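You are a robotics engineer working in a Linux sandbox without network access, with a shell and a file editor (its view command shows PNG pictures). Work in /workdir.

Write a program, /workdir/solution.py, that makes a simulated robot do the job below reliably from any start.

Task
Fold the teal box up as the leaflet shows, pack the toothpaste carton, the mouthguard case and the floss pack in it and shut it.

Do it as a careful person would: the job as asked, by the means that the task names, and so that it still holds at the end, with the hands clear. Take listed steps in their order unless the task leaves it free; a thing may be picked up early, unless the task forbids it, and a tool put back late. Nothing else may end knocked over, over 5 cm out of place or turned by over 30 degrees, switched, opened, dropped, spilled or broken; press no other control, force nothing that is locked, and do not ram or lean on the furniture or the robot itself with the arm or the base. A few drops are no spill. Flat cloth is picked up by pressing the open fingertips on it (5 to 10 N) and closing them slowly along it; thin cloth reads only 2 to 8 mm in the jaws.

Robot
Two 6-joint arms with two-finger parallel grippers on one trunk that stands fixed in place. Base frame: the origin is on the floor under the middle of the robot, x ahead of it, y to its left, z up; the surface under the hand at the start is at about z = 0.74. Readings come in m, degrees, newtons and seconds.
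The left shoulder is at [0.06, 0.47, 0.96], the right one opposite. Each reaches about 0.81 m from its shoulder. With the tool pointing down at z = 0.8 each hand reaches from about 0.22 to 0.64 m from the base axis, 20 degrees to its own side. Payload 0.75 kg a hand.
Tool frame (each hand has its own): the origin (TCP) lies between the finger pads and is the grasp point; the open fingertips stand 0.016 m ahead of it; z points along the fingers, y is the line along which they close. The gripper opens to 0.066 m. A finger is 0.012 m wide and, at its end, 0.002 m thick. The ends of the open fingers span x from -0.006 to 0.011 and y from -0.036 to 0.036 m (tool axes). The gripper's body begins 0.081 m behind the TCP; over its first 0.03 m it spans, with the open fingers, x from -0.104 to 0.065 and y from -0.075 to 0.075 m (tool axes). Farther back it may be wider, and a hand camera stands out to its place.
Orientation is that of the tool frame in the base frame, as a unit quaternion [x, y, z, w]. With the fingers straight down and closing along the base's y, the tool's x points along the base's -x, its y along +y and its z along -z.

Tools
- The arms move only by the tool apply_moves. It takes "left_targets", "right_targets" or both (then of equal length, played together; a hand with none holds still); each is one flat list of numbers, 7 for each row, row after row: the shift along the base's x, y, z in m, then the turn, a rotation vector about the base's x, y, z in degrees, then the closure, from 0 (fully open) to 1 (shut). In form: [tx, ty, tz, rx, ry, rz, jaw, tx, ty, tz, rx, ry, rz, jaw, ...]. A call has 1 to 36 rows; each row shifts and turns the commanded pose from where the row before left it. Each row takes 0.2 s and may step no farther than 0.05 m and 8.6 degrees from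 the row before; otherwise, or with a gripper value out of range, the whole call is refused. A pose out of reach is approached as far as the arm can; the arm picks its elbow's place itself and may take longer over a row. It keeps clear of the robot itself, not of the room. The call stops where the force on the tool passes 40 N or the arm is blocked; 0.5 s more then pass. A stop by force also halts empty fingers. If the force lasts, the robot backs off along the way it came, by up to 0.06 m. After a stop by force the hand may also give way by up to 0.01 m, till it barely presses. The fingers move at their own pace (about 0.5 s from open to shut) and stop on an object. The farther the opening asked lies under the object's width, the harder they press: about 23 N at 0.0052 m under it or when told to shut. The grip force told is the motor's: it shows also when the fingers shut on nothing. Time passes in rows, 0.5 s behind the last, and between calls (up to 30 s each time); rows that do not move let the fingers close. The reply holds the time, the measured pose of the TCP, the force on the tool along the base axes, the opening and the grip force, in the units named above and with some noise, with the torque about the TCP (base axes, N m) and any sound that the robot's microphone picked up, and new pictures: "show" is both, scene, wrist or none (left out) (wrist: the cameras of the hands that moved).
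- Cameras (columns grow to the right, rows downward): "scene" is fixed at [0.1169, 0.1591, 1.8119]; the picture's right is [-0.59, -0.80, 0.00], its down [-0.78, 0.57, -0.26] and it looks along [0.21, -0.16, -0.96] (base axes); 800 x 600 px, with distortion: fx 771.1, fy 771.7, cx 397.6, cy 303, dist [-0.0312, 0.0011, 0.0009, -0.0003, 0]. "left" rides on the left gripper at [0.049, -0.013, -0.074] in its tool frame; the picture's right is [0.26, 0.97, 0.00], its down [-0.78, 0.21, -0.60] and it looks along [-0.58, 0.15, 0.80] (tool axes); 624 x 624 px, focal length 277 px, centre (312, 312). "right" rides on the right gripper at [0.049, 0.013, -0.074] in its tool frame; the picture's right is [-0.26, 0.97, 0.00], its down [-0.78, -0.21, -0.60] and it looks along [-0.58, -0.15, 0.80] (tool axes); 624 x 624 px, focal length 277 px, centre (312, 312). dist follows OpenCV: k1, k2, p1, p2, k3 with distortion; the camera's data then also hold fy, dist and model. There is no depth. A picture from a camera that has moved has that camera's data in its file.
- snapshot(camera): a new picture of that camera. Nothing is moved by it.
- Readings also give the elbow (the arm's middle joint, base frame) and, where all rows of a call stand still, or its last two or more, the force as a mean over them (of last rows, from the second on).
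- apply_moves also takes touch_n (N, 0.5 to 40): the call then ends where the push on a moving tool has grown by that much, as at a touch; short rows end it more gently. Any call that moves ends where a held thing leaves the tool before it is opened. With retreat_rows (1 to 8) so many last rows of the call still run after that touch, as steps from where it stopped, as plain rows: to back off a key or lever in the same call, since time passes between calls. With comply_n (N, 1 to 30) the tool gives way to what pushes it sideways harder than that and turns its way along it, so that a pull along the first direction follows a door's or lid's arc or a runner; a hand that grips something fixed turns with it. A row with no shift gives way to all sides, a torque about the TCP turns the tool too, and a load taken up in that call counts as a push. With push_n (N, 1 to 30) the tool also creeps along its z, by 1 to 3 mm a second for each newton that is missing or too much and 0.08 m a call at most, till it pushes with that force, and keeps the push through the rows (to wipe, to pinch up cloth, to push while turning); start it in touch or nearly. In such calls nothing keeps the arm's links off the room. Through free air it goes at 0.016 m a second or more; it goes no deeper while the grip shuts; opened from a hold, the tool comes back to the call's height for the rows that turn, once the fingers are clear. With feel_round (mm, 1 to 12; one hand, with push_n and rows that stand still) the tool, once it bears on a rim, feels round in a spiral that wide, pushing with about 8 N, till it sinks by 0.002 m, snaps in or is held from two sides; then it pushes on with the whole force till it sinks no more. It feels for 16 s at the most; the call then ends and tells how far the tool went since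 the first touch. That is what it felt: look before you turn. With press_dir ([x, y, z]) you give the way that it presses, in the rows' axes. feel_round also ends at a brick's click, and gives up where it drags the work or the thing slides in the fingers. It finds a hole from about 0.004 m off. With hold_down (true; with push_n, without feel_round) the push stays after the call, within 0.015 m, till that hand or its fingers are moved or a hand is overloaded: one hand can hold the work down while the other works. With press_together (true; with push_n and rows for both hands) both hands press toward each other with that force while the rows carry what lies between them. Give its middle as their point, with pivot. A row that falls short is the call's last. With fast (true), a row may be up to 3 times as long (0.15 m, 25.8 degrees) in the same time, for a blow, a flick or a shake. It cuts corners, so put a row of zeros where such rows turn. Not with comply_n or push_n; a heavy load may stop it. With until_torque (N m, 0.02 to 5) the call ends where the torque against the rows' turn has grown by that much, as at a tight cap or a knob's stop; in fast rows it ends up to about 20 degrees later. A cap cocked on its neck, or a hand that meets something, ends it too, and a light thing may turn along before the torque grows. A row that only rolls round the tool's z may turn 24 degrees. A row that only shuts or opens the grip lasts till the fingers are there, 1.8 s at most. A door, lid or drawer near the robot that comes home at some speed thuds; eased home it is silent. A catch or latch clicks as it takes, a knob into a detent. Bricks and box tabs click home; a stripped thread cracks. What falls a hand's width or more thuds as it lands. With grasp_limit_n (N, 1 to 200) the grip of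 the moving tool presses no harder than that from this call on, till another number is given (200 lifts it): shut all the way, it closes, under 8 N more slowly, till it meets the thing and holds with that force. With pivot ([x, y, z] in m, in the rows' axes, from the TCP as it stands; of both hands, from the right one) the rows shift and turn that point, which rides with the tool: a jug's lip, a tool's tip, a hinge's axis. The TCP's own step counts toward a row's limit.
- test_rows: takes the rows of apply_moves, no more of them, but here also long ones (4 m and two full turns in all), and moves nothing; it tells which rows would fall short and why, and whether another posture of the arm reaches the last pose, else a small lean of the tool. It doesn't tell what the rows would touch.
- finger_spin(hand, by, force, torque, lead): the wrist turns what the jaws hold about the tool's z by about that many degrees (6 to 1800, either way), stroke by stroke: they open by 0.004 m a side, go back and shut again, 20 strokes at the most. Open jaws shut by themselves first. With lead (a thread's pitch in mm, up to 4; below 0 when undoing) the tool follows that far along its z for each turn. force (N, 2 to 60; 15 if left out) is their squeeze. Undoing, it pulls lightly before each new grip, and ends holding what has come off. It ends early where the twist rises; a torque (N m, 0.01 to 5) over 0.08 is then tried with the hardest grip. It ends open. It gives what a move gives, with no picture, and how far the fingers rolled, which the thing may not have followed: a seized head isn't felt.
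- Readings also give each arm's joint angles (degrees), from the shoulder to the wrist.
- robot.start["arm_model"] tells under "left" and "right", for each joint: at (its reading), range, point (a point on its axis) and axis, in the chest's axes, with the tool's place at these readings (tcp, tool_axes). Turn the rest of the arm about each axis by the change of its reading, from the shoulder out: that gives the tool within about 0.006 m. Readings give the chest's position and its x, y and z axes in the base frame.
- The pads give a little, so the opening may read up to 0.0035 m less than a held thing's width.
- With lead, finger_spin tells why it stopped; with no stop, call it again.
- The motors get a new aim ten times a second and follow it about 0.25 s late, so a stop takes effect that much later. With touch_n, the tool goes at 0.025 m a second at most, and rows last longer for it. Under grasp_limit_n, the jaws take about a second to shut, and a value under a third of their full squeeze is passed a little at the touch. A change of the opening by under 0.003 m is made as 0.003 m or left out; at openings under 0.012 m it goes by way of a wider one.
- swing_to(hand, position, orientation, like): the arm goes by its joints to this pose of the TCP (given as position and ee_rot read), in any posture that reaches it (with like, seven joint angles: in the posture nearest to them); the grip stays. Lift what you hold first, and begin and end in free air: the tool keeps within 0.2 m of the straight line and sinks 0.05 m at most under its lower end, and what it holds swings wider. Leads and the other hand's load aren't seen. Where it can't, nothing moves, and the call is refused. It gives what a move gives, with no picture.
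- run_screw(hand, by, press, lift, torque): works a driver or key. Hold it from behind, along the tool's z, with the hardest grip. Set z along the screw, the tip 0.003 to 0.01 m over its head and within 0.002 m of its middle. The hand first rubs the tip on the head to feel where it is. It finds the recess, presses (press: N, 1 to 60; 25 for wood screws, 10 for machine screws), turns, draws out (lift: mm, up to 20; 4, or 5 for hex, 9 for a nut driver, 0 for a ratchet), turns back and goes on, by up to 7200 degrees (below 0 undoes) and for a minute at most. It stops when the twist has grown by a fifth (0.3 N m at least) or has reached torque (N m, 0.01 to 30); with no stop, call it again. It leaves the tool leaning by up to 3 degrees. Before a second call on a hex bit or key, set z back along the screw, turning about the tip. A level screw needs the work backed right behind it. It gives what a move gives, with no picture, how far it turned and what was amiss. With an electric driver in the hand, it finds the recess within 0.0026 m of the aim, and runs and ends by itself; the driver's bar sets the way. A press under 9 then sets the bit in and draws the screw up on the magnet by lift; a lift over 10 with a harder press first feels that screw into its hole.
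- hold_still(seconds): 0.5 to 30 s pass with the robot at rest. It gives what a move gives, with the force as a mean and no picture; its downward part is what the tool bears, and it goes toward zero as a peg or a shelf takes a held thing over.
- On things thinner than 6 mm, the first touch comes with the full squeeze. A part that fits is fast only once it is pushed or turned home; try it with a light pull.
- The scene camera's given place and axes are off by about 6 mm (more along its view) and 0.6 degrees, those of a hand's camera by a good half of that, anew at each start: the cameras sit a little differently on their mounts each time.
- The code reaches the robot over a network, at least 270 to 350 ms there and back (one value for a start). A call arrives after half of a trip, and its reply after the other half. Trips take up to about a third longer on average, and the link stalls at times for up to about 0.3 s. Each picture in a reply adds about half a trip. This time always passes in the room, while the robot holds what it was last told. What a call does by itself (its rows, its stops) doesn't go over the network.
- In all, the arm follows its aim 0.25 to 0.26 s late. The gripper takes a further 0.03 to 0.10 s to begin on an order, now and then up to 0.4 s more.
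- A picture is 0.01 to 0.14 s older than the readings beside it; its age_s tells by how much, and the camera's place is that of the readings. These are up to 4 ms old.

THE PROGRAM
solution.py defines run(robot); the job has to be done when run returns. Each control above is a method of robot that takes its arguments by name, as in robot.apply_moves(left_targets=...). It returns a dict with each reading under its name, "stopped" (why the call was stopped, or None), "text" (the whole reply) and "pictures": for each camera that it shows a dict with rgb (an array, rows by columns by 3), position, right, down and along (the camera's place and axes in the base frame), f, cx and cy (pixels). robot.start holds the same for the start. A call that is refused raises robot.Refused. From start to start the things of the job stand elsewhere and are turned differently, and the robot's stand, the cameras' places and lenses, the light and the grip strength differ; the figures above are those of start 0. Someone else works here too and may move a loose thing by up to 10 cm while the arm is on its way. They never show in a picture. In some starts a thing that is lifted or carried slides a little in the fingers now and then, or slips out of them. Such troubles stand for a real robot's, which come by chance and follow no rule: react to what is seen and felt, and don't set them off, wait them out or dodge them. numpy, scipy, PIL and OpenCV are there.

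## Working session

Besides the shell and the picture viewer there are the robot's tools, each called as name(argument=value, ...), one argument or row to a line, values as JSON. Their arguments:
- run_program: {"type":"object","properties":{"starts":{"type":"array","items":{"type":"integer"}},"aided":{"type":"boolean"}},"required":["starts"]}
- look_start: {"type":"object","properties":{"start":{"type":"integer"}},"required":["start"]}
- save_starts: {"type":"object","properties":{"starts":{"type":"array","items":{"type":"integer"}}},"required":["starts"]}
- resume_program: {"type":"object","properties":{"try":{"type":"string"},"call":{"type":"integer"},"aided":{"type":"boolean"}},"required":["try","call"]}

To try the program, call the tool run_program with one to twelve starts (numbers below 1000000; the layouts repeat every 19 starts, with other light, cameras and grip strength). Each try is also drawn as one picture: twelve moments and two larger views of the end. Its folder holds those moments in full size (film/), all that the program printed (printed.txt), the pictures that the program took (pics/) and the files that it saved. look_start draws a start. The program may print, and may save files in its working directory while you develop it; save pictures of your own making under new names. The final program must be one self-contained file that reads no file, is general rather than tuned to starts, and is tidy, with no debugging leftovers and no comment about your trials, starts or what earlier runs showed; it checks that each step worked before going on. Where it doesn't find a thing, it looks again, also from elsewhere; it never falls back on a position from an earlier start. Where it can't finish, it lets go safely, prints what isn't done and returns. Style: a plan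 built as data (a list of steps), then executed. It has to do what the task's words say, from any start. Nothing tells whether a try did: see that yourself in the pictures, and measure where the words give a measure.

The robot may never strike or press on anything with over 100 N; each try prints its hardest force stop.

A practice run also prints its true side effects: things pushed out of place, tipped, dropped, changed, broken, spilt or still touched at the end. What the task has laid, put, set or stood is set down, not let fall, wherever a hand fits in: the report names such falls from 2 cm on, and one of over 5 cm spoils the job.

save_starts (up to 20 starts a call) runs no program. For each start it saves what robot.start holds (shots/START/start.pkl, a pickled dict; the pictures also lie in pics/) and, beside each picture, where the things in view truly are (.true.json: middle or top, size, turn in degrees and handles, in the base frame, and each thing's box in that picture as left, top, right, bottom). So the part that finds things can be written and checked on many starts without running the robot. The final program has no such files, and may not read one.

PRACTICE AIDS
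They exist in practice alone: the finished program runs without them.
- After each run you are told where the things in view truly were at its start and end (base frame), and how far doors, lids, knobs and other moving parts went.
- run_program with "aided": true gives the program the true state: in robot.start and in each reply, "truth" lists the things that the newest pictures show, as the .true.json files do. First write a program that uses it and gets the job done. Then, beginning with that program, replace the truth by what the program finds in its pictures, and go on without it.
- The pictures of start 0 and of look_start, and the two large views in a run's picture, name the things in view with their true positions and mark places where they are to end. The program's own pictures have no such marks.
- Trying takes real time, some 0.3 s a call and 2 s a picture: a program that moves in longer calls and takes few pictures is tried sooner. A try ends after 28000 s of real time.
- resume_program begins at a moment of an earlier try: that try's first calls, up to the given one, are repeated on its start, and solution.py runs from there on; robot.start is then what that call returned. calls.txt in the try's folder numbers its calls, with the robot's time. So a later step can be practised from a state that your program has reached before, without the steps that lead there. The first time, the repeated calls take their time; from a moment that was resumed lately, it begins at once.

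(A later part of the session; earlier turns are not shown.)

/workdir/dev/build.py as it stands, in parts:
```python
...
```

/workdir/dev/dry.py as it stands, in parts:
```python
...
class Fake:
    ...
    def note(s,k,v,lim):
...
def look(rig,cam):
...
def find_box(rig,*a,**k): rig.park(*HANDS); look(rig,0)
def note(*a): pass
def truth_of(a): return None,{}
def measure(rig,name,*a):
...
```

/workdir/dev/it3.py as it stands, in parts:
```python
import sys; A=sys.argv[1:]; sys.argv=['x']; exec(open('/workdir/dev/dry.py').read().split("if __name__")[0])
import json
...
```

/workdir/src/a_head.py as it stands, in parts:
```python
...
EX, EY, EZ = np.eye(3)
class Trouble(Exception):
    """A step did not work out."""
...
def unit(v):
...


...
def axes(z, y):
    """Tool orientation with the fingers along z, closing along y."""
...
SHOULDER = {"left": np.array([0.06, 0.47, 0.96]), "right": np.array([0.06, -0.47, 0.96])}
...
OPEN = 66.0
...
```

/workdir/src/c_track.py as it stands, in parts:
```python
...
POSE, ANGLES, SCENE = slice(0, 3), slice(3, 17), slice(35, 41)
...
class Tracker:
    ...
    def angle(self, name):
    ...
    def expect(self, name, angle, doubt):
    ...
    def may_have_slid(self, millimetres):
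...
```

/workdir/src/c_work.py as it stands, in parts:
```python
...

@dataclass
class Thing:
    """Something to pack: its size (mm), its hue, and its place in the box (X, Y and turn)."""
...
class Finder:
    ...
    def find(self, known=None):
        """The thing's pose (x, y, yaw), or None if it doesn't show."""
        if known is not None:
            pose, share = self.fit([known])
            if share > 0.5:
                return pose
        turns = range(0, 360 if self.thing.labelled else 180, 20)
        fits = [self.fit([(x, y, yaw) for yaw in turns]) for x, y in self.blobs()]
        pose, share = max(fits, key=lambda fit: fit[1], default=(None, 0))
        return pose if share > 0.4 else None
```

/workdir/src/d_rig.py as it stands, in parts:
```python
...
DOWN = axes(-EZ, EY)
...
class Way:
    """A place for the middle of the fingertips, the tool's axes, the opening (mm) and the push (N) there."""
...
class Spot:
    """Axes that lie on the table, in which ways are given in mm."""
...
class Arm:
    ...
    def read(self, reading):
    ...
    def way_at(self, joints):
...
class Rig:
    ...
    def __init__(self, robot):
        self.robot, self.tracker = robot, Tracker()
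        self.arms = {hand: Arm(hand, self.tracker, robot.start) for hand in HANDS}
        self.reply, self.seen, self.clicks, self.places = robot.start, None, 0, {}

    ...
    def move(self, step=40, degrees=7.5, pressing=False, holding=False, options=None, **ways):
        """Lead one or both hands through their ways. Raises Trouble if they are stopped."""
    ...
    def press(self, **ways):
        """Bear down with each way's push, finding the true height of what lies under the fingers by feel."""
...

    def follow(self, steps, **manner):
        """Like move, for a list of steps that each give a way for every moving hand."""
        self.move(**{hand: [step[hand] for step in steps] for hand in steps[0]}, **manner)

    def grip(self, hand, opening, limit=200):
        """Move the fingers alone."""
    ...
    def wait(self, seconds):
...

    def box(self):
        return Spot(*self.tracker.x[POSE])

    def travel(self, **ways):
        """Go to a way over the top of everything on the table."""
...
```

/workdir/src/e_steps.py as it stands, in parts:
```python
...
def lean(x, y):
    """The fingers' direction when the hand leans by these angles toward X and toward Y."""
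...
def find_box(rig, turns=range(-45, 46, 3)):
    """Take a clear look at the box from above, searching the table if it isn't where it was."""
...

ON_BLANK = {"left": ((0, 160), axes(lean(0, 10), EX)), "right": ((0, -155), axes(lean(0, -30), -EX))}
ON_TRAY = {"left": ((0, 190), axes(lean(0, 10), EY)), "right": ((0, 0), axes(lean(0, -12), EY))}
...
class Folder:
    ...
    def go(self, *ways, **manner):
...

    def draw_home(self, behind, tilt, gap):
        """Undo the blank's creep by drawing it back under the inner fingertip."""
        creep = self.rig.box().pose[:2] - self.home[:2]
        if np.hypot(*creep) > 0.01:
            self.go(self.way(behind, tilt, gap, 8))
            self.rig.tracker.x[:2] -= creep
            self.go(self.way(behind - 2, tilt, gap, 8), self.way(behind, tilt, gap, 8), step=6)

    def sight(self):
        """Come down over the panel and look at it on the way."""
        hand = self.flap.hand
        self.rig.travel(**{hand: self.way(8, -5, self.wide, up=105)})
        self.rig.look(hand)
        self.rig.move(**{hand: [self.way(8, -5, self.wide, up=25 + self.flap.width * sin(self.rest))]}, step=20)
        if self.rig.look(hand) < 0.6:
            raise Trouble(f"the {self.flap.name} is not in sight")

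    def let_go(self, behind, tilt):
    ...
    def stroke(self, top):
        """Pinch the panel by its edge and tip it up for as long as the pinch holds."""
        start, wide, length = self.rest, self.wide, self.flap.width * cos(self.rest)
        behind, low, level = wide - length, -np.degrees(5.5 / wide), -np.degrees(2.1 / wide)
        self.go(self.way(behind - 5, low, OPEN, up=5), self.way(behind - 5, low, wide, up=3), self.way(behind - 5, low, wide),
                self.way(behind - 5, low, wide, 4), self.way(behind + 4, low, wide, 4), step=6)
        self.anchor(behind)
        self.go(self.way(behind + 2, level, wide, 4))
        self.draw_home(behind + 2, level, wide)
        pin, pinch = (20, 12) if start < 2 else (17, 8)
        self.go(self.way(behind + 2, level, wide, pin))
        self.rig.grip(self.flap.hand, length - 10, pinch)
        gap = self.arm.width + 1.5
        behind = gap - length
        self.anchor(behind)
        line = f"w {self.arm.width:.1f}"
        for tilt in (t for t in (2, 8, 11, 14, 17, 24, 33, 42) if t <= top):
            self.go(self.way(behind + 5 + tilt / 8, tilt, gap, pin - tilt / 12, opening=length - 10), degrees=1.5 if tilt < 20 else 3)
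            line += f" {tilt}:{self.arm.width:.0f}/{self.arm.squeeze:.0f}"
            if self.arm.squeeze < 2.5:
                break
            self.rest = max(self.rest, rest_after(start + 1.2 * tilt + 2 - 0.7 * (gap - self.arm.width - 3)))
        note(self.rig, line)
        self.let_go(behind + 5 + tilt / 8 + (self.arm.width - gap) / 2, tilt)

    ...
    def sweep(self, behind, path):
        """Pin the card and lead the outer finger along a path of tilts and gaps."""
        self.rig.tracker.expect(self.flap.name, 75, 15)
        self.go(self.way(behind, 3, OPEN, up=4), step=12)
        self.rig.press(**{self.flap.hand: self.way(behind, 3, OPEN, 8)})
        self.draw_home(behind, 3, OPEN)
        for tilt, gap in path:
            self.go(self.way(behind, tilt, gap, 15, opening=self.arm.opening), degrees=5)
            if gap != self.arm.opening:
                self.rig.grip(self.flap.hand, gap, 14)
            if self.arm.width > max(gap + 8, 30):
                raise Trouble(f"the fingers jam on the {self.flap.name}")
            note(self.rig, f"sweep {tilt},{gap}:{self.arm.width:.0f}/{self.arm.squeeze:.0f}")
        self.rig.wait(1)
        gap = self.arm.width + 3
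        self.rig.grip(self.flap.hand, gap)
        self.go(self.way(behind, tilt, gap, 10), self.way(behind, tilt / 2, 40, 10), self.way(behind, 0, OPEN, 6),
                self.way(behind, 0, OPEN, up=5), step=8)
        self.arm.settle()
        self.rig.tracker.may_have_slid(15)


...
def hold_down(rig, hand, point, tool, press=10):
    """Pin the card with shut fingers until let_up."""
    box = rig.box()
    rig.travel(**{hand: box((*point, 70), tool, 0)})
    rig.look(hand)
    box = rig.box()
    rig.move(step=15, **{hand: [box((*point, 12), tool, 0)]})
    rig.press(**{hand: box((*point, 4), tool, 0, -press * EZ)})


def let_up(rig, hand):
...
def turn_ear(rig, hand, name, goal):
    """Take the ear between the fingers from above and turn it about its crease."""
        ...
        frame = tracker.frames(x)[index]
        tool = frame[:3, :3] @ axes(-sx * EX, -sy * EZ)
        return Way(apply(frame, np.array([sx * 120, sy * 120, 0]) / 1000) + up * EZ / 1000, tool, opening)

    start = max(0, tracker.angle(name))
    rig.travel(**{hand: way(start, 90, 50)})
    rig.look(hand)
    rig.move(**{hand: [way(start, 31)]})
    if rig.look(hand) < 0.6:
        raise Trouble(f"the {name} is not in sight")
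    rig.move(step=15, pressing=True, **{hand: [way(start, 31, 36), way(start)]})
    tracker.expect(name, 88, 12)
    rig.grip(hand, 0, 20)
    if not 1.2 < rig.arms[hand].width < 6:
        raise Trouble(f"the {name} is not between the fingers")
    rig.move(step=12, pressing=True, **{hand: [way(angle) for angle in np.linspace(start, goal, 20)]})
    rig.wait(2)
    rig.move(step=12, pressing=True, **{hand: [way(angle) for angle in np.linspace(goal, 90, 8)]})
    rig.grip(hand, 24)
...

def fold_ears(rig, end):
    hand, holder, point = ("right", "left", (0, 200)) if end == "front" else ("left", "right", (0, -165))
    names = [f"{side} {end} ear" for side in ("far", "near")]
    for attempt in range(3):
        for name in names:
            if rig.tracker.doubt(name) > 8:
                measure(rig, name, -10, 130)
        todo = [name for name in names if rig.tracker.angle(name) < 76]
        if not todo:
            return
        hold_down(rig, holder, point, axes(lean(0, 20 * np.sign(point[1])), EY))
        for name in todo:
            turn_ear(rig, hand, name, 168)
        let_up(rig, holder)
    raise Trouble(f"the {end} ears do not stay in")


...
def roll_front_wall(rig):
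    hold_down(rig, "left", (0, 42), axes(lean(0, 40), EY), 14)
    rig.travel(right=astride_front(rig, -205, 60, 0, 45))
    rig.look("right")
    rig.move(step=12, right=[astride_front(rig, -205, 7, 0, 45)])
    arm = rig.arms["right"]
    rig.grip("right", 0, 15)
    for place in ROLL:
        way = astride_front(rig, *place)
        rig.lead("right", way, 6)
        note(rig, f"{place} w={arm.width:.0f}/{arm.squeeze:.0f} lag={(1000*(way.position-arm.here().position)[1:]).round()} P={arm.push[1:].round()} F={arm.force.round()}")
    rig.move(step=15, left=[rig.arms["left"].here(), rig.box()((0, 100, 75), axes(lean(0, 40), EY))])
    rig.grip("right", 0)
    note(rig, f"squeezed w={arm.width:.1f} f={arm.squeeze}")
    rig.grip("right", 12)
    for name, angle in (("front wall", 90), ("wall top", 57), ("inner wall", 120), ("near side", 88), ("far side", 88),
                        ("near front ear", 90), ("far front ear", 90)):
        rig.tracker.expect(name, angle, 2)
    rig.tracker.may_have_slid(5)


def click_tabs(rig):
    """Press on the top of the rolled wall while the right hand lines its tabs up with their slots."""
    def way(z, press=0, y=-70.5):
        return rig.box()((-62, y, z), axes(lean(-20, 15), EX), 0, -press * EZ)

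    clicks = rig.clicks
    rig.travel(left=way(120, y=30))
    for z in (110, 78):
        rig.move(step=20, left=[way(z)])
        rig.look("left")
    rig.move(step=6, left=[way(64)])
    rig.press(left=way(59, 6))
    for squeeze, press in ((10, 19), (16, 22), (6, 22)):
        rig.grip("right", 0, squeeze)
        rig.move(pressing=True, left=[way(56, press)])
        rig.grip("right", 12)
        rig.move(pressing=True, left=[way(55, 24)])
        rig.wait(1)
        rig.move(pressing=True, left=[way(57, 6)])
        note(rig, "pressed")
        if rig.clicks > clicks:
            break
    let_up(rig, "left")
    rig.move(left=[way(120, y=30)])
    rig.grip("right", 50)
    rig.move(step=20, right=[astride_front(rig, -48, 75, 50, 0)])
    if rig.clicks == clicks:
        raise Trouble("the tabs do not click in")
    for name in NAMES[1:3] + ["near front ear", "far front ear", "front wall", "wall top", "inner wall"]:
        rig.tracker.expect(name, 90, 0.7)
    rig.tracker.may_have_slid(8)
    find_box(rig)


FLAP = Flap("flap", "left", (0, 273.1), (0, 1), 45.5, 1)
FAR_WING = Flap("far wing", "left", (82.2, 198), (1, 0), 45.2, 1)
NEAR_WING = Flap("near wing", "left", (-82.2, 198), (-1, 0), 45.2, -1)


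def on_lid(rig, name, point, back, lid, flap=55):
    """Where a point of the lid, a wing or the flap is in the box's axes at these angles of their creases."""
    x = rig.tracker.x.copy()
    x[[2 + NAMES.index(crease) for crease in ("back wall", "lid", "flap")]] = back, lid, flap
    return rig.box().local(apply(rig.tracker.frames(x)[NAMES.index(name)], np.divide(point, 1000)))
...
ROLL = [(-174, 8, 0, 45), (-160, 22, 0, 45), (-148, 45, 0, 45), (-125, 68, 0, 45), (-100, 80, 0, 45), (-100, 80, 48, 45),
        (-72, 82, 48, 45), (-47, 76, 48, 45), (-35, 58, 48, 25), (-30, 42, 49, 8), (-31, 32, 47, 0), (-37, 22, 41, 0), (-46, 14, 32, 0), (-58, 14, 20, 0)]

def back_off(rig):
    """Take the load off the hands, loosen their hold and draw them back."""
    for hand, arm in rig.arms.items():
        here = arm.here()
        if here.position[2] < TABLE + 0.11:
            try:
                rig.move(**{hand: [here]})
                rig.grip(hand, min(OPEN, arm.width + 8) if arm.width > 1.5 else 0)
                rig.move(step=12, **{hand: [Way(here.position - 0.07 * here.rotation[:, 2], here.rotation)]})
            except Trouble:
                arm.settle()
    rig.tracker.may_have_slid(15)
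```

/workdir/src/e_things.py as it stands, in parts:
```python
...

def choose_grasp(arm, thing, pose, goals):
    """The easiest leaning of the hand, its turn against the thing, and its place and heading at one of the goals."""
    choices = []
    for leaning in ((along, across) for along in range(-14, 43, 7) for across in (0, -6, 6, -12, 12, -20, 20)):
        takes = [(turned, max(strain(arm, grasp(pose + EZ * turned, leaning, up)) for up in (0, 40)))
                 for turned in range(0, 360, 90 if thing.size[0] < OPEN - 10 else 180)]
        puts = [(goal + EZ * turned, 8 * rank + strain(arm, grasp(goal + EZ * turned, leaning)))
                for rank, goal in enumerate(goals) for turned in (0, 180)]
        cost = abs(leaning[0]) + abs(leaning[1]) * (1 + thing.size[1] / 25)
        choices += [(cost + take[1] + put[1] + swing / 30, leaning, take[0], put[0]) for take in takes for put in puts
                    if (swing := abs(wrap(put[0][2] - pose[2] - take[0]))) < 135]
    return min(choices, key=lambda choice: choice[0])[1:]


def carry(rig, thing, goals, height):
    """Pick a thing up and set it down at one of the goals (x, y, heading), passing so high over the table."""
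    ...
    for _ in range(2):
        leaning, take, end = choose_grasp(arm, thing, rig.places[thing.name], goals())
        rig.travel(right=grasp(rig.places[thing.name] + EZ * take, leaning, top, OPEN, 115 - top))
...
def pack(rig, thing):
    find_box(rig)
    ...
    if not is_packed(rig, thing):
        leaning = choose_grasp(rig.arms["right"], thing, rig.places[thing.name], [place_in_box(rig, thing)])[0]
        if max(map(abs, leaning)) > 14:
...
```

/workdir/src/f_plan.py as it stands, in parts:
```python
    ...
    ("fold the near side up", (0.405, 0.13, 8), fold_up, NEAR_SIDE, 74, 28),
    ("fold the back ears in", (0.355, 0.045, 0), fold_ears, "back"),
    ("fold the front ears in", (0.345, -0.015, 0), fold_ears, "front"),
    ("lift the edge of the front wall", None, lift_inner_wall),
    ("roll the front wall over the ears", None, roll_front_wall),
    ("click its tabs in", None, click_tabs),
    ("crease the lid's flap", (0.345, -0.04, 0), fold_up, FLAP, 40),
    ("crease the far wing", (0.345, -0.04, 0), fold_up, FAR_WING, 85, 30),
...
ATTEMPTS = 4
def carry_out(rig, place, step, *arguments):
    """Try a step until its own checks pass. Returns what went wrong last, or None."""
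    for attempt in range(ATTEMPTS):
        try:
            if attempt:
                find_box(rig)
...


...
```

```bash
cd /workdir && python3 - <<'EOF'
def sub(path,*pairs):
    s=open(path).read()
    for a,b in pairs:
        assert s.count(a)==1,(path,a,s.count(a))
        s=s.replace(a,b)
    open(path,'w').write(s)
open('dev/sub.py','w').write('''def sub(path,*pairs):
    path='/workdir/'+path; s=open(path).read()
    for a,b in pairs:
        assert s.count(a)==1,(path,a,s.count(a))
        s=s.replace(a,b)
    open(path,'w').write(s)
def cut(path,a,b,new):
    path='/workdir/'+path; s=open(path).read(); assert s.count(a)==1,a
    i=s.index(a); j=s.index(b,i) if b else len(s); open(path,'w').write(s[:i]+new+s[j:])
''')
import sys; sys.path.insert(0,'dev'); from sub import sub,cut
sub('src/c_work.py',("return pose if share > 0.4 else None","return pose if share > 0.35 else None"))
sub('src/d_rig.py',
("self.reply, self.seen, self.clicks, self.places = robot.start, None, 0, {}","self.reply, self.seen, self.clicks, self.places, self.attempt = robot.start, None, 0, {}, 0"),
('''    def follow(self''','''    def bear(self, hand):
        """Push on where the hand is, as hard as the robot's force limit lets it."""
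        arm = self.arms[hand]
        way = arm.way_at(arm.goal)
        for _ in range(4):
            spare = 36.5 - np.linalg.norm(arm.force)
            if spare < 2.5:
                return
            way.push = arm.push + unit(arm.push) * 0.75 * min(spare, 12)
            self.move(pressing=True, **{hand: [way]})

    def follow(self'''),
('''    def box(self):''','''    def check(self, camera):
        if self.look(camera) < 0.6:
            raise Trouble("the box is not where it was")

    def box(self):'''))
cut('src/e_steps.py','ON_BLANK = ','@dataclass\nclass Flap','''# Where along the box each hand presses to slide it, and how it is held.
ON_BLANK = {"left": (160, axes(lean(0, 10), EX)), "right": (-155, axes(lean(0, -30), -EX))}
ON_TRAY = {"left": (190, axes(lean(0, 10), EY)), "right": (0, axes(lean(0, -12), EY))}


def slide_box(rig, goal):
    """Press a fingertip of each hand on the card and draw the box to its place."""
    spots = ON_TRAY if rig.tracker.angle("front wall") > 45 else ON_BLANK
    for _ in range(4):
        start, miss = rig.box(), goal - rig.box().pose
        if np.hypot(*miss[:2]) < 0.012 and abs(miss[2]) < 4:
            return
        points = {hand: (np.clip(1000 * (0.3 - start((0, y, 0), DOWN).position[0]), 0, 55), y) for hand, (y, _) in spots.items()}
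        if np.linalg.norm(start((*points["right"], 0), DOWN).position[:2] - SHOULDER["right"][:2]) > 0.66:
            points, miss = {"left": points["left"]}, np.array([min(miss[0], 0), 0.6 * miss[1], 0])

        def ways(part, height, press=0):
            spot = Spot(*(start.pose + part * miss))
            return {hand: Way(spot((*point, height), DOWN).position, spots[hand][1], 0, -press * EZ)
                    for hand, point in points.items()}

        rig.travel(**ways(0, 65))
        rig.check("left")
        rig.follow([ways(0, 12)], step=15)
        rig.press(**ways(0, 4, 6))
        rig.follow([ways(part, 4, 6) for part in np.linspace(0, 1, int(2 + np.abs(miss * [120, 120, 0.6]).max()))]
                   + [ways(1, 4), ways(1, 30)], step=15)
        rig.tracker.x[POSE] += miss
        rig.tracker.may_have_slid(15)
        find_box(rig)
    raise Trouble("the box does not slide to its place")


''')
sub('src/e_steps.py',
('''    def draw_home(self, behind, tilt, gap):''','''    def draw_home(self, behind, gap):'''),
('''            self.go(self.way(behind, tilt, gap, 8))
            self.rig.tracker.x[:2] -= creep
            self.go(self.way(behind - 2, tilt, gap, 8), self.way(behind, tilt, gap, 8), step=6)
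''','''            self.go(self.way(behind, 3, gap, 6))
            self.rig.tracker.x[:2] -= creep
            self.go(self.way(behind - 2, 3, gap, 5), self.way(behind, 3, gap, 6), step=6)
'''),
('''        self.go(self.way(behind + 2, level, wide, 4))
        self.draw_home(behind + 2, level, wide)
''','''        self.draw_home(behind + 4, wide)
        self.go(self.way(behind + 2, level, wide, 4))
'''),
("self.draw_home(behind, 3, OPEN)","self.draw_home(behind, OPEN)"),
('''        if self.rig.look(hand) < 0.6:
            raise Trouble(f"the {self.flap.name} is not in sight")
''','''        self.rig.check(hand)
'''),
('''    if rig.look(hand) < 0.6:
        raise Trouble(f"the {name} is not in sight")
''','''    rig.check(hand)
'''),
('''(*point, 70), tool, 0)})
    rig.look(hand)''','''(*point, 70), tool, 0)})
    rig.check(hand)'''),
("def fold_ears(rig, end):","def fold_ears(rig, end, goal, bend):"),
("if rig.tracker.angle(name) < 76]","if rig.tracker.angle(name) < goal]"),
("turn_ear(rig, hand, name, 168)","turn_ear(rig, hand, name, bend + 5 * attempt)"),
('''    rig.grip("right", 0, 15)
''','''    rig.grip("right", 0, 15)
    rig.tracker.expect("front wall", 50, 12)
'''),
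("(-35, 58, 48, 25), (-30, 42, 49, 8), (-31, 32, 47, 0), (-37, 22, 41, 0), (-46, 14, 32, 0),","(-35, 58, 51, 25), (-30, 42, 52, 8), (-31, 32, 50, 0), (-37, 22, 44, 0), (-46, 14, 34, 0),"),
)
cut('src/e_steps.py','    clicks = rig.clicks\n','    let_up(rig, "left")\n    rig.move(left=[way(120','''    def press_down():
        rig.move(pressing=True, left=[way(56, 13)])
        rig.bear("left")

    clicks = rig.clicks
    rig.travel(left=way(120, y=30))
    for z in (110, 78):
        rig.move(step=20, left=[way(z)])
        rig.look("left")
    rig.move(step=6, left=[way(64)])
    rig.press(left=way(59, 6))
    press_down()
    for squeeze in (14, 8, 20, 14):
        note(rig, f"pressed {rig.arms['left'].push} {rig.arms['left'].force}".replace("pressed", "bore"))
        if rig.clicks > clicks:
            break
        rig.move(pressing=True, left=[way(57, 5)])
        rig.grip("right", 0, squeeze)
        note(rig, f"squeezed {rig.arms['right'].width:.1f}")
        press_down()
        rig.grip("right", 13)
        rig.bear("left")
        rig.wait(1)
''')
sub('src/e_steps.py',
('''    if rig.clicks == clicks:
        raise Trouble("the tabs do not click in")
''','''    if rig.clicks == clicks:
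        raise Trouble("the tabs do not click in")
'''),
('''    rig.tracker.may_have_slid(8)
    find_box(rig)
''','''    rig.tracker.may_have_slid(8)


def lock_front_wall(rig):
    if rig.tracker.angle("wall top") < 80:
        try:
            roll_front_wall(rig)
            click_tabs(rig)
        except Trouble:
            rig.tracker.expect("front wall", 50, 12)
            raise
    find_box(rig)
'''),
("min(OPEN, arm.width + 8) if arm.width > 1.5 else 0","min(OPEN, arm.width + 35) if arm.width > 1.5 else 0"))
sub('src/f_plan.py',('fold_ears, "back")','fold_ears, "back", 84, 168)'),('fold_ears, "front")','fold_ears, "front", 72, 152)'),
('''    ("roll the front wall over the ears", None, roll_front_wall),
    ("click its tabs in", None, click_tabs),
''','''    ("roll the front wall over the ears and click it in", None, lock_front_wall),
'''),("    for attempt in range(ATTEMPTS):","    for rig.attempt in range(ATTEMPTS):"),("if attempt:","if rig.attempt:"))
sub('src/e_things.py',
("def choose_grasp(arm, thing, pose, goals):","def choose_grasp(rig, thing, goals):"),
('''    choices = []
''','''    arm, pose, choices = rig.arms["right"], rig.places[thing.name], []
    variety = np.random.default_rng(rig.attempt)
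'''),
("(1 + thing.size[1] / 25)\n","(1 + thing.size[1] / 25) + variety.uniform(0, 40 * rig.attempt)\n"),
("choose_grasp(arm, thing, rig.places[thing.name], goals())","choose_grasp(rig, thing, goals())"),
('choose_grasp(rig.arms["right"], thing, rig.places[thing.name], [','choose_grasp(rig, thing, ['))
sub('dev/dry.py',("def note(*a): pass","def note(*a): pass\nRig.bear=lambda *a: None"))
EOF
python3 dev/dry.py | cut -c1-170
```

```text
0 get_ready  t=4 {}
1 set_aside toothpaste carton t=25 {'r leaflet': (-29.9, 9)}
2 set_aside mouthguard case t=49 {}
3 set_aside floss pack t=74 {'r leaflet': (11.3, 6)}
4 fold_up far side t=178 {}
5 fold_up near side t=282 {'l far side': (4.0, 59), 'l far back ear': (7.7, 61)}
6 fold_ears  t=361 {'hands': (37.3, 22)}
7 fold_ears  t=438 {}
8 lift_inner_wall  t=492 {}
9 lock_front_wall  t=554 {'hands': (19.6, 24), 'r inner wall': (9.9, 23), 'forearm': (18.5, 25)}
10 fold_up flap t=639 {}
11 fold_up far wing t=728 {}
12 fold_up near wing t=832 {'l far wing': (3.8, 59)}
13 raise_back_wall  t=884 {'hands': (27.5, 17), 'forearm': (36.1, 17), 'l flap': (6.5, 17)}
14 pack toothpaste carton t=907 {'r leaflet': (-29.4, 6)}
15 pack mouthguard case t=933 {}
16 pack floss pack t=958 {}
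17 shut_lid  t=1061 {}
```

```bash
cd /workdir && cat > dev/s.sh <<'EOF'
#!/bin/bash
# s.sh run : troubles and last step of each start
for d in /workdir/runs/$1*; do echo "## $(basename $d) $(grep '^==' $d/notes.txt | tail -1 | cut -c1-60) $(tail -1 $d/notes.txt | cut -c1-${E:-60})"
awk '/^==/{s=$2} /TROUBLE|Error|thud/{print "  s" s, $0}' $d/notes.txt | sed -E "s/stopped in row ([0-9]+) \((l|r)[a-z]* hand\): the force[^[]*/FORCE \2\1 /; s/TROUBLE //; s/'//g; s/ +/ /g" | cut -c1-${W:-130}; done
EOF
chmod +x dev/s.sh; python3 dev/build.py
```

```text
(no output)
```

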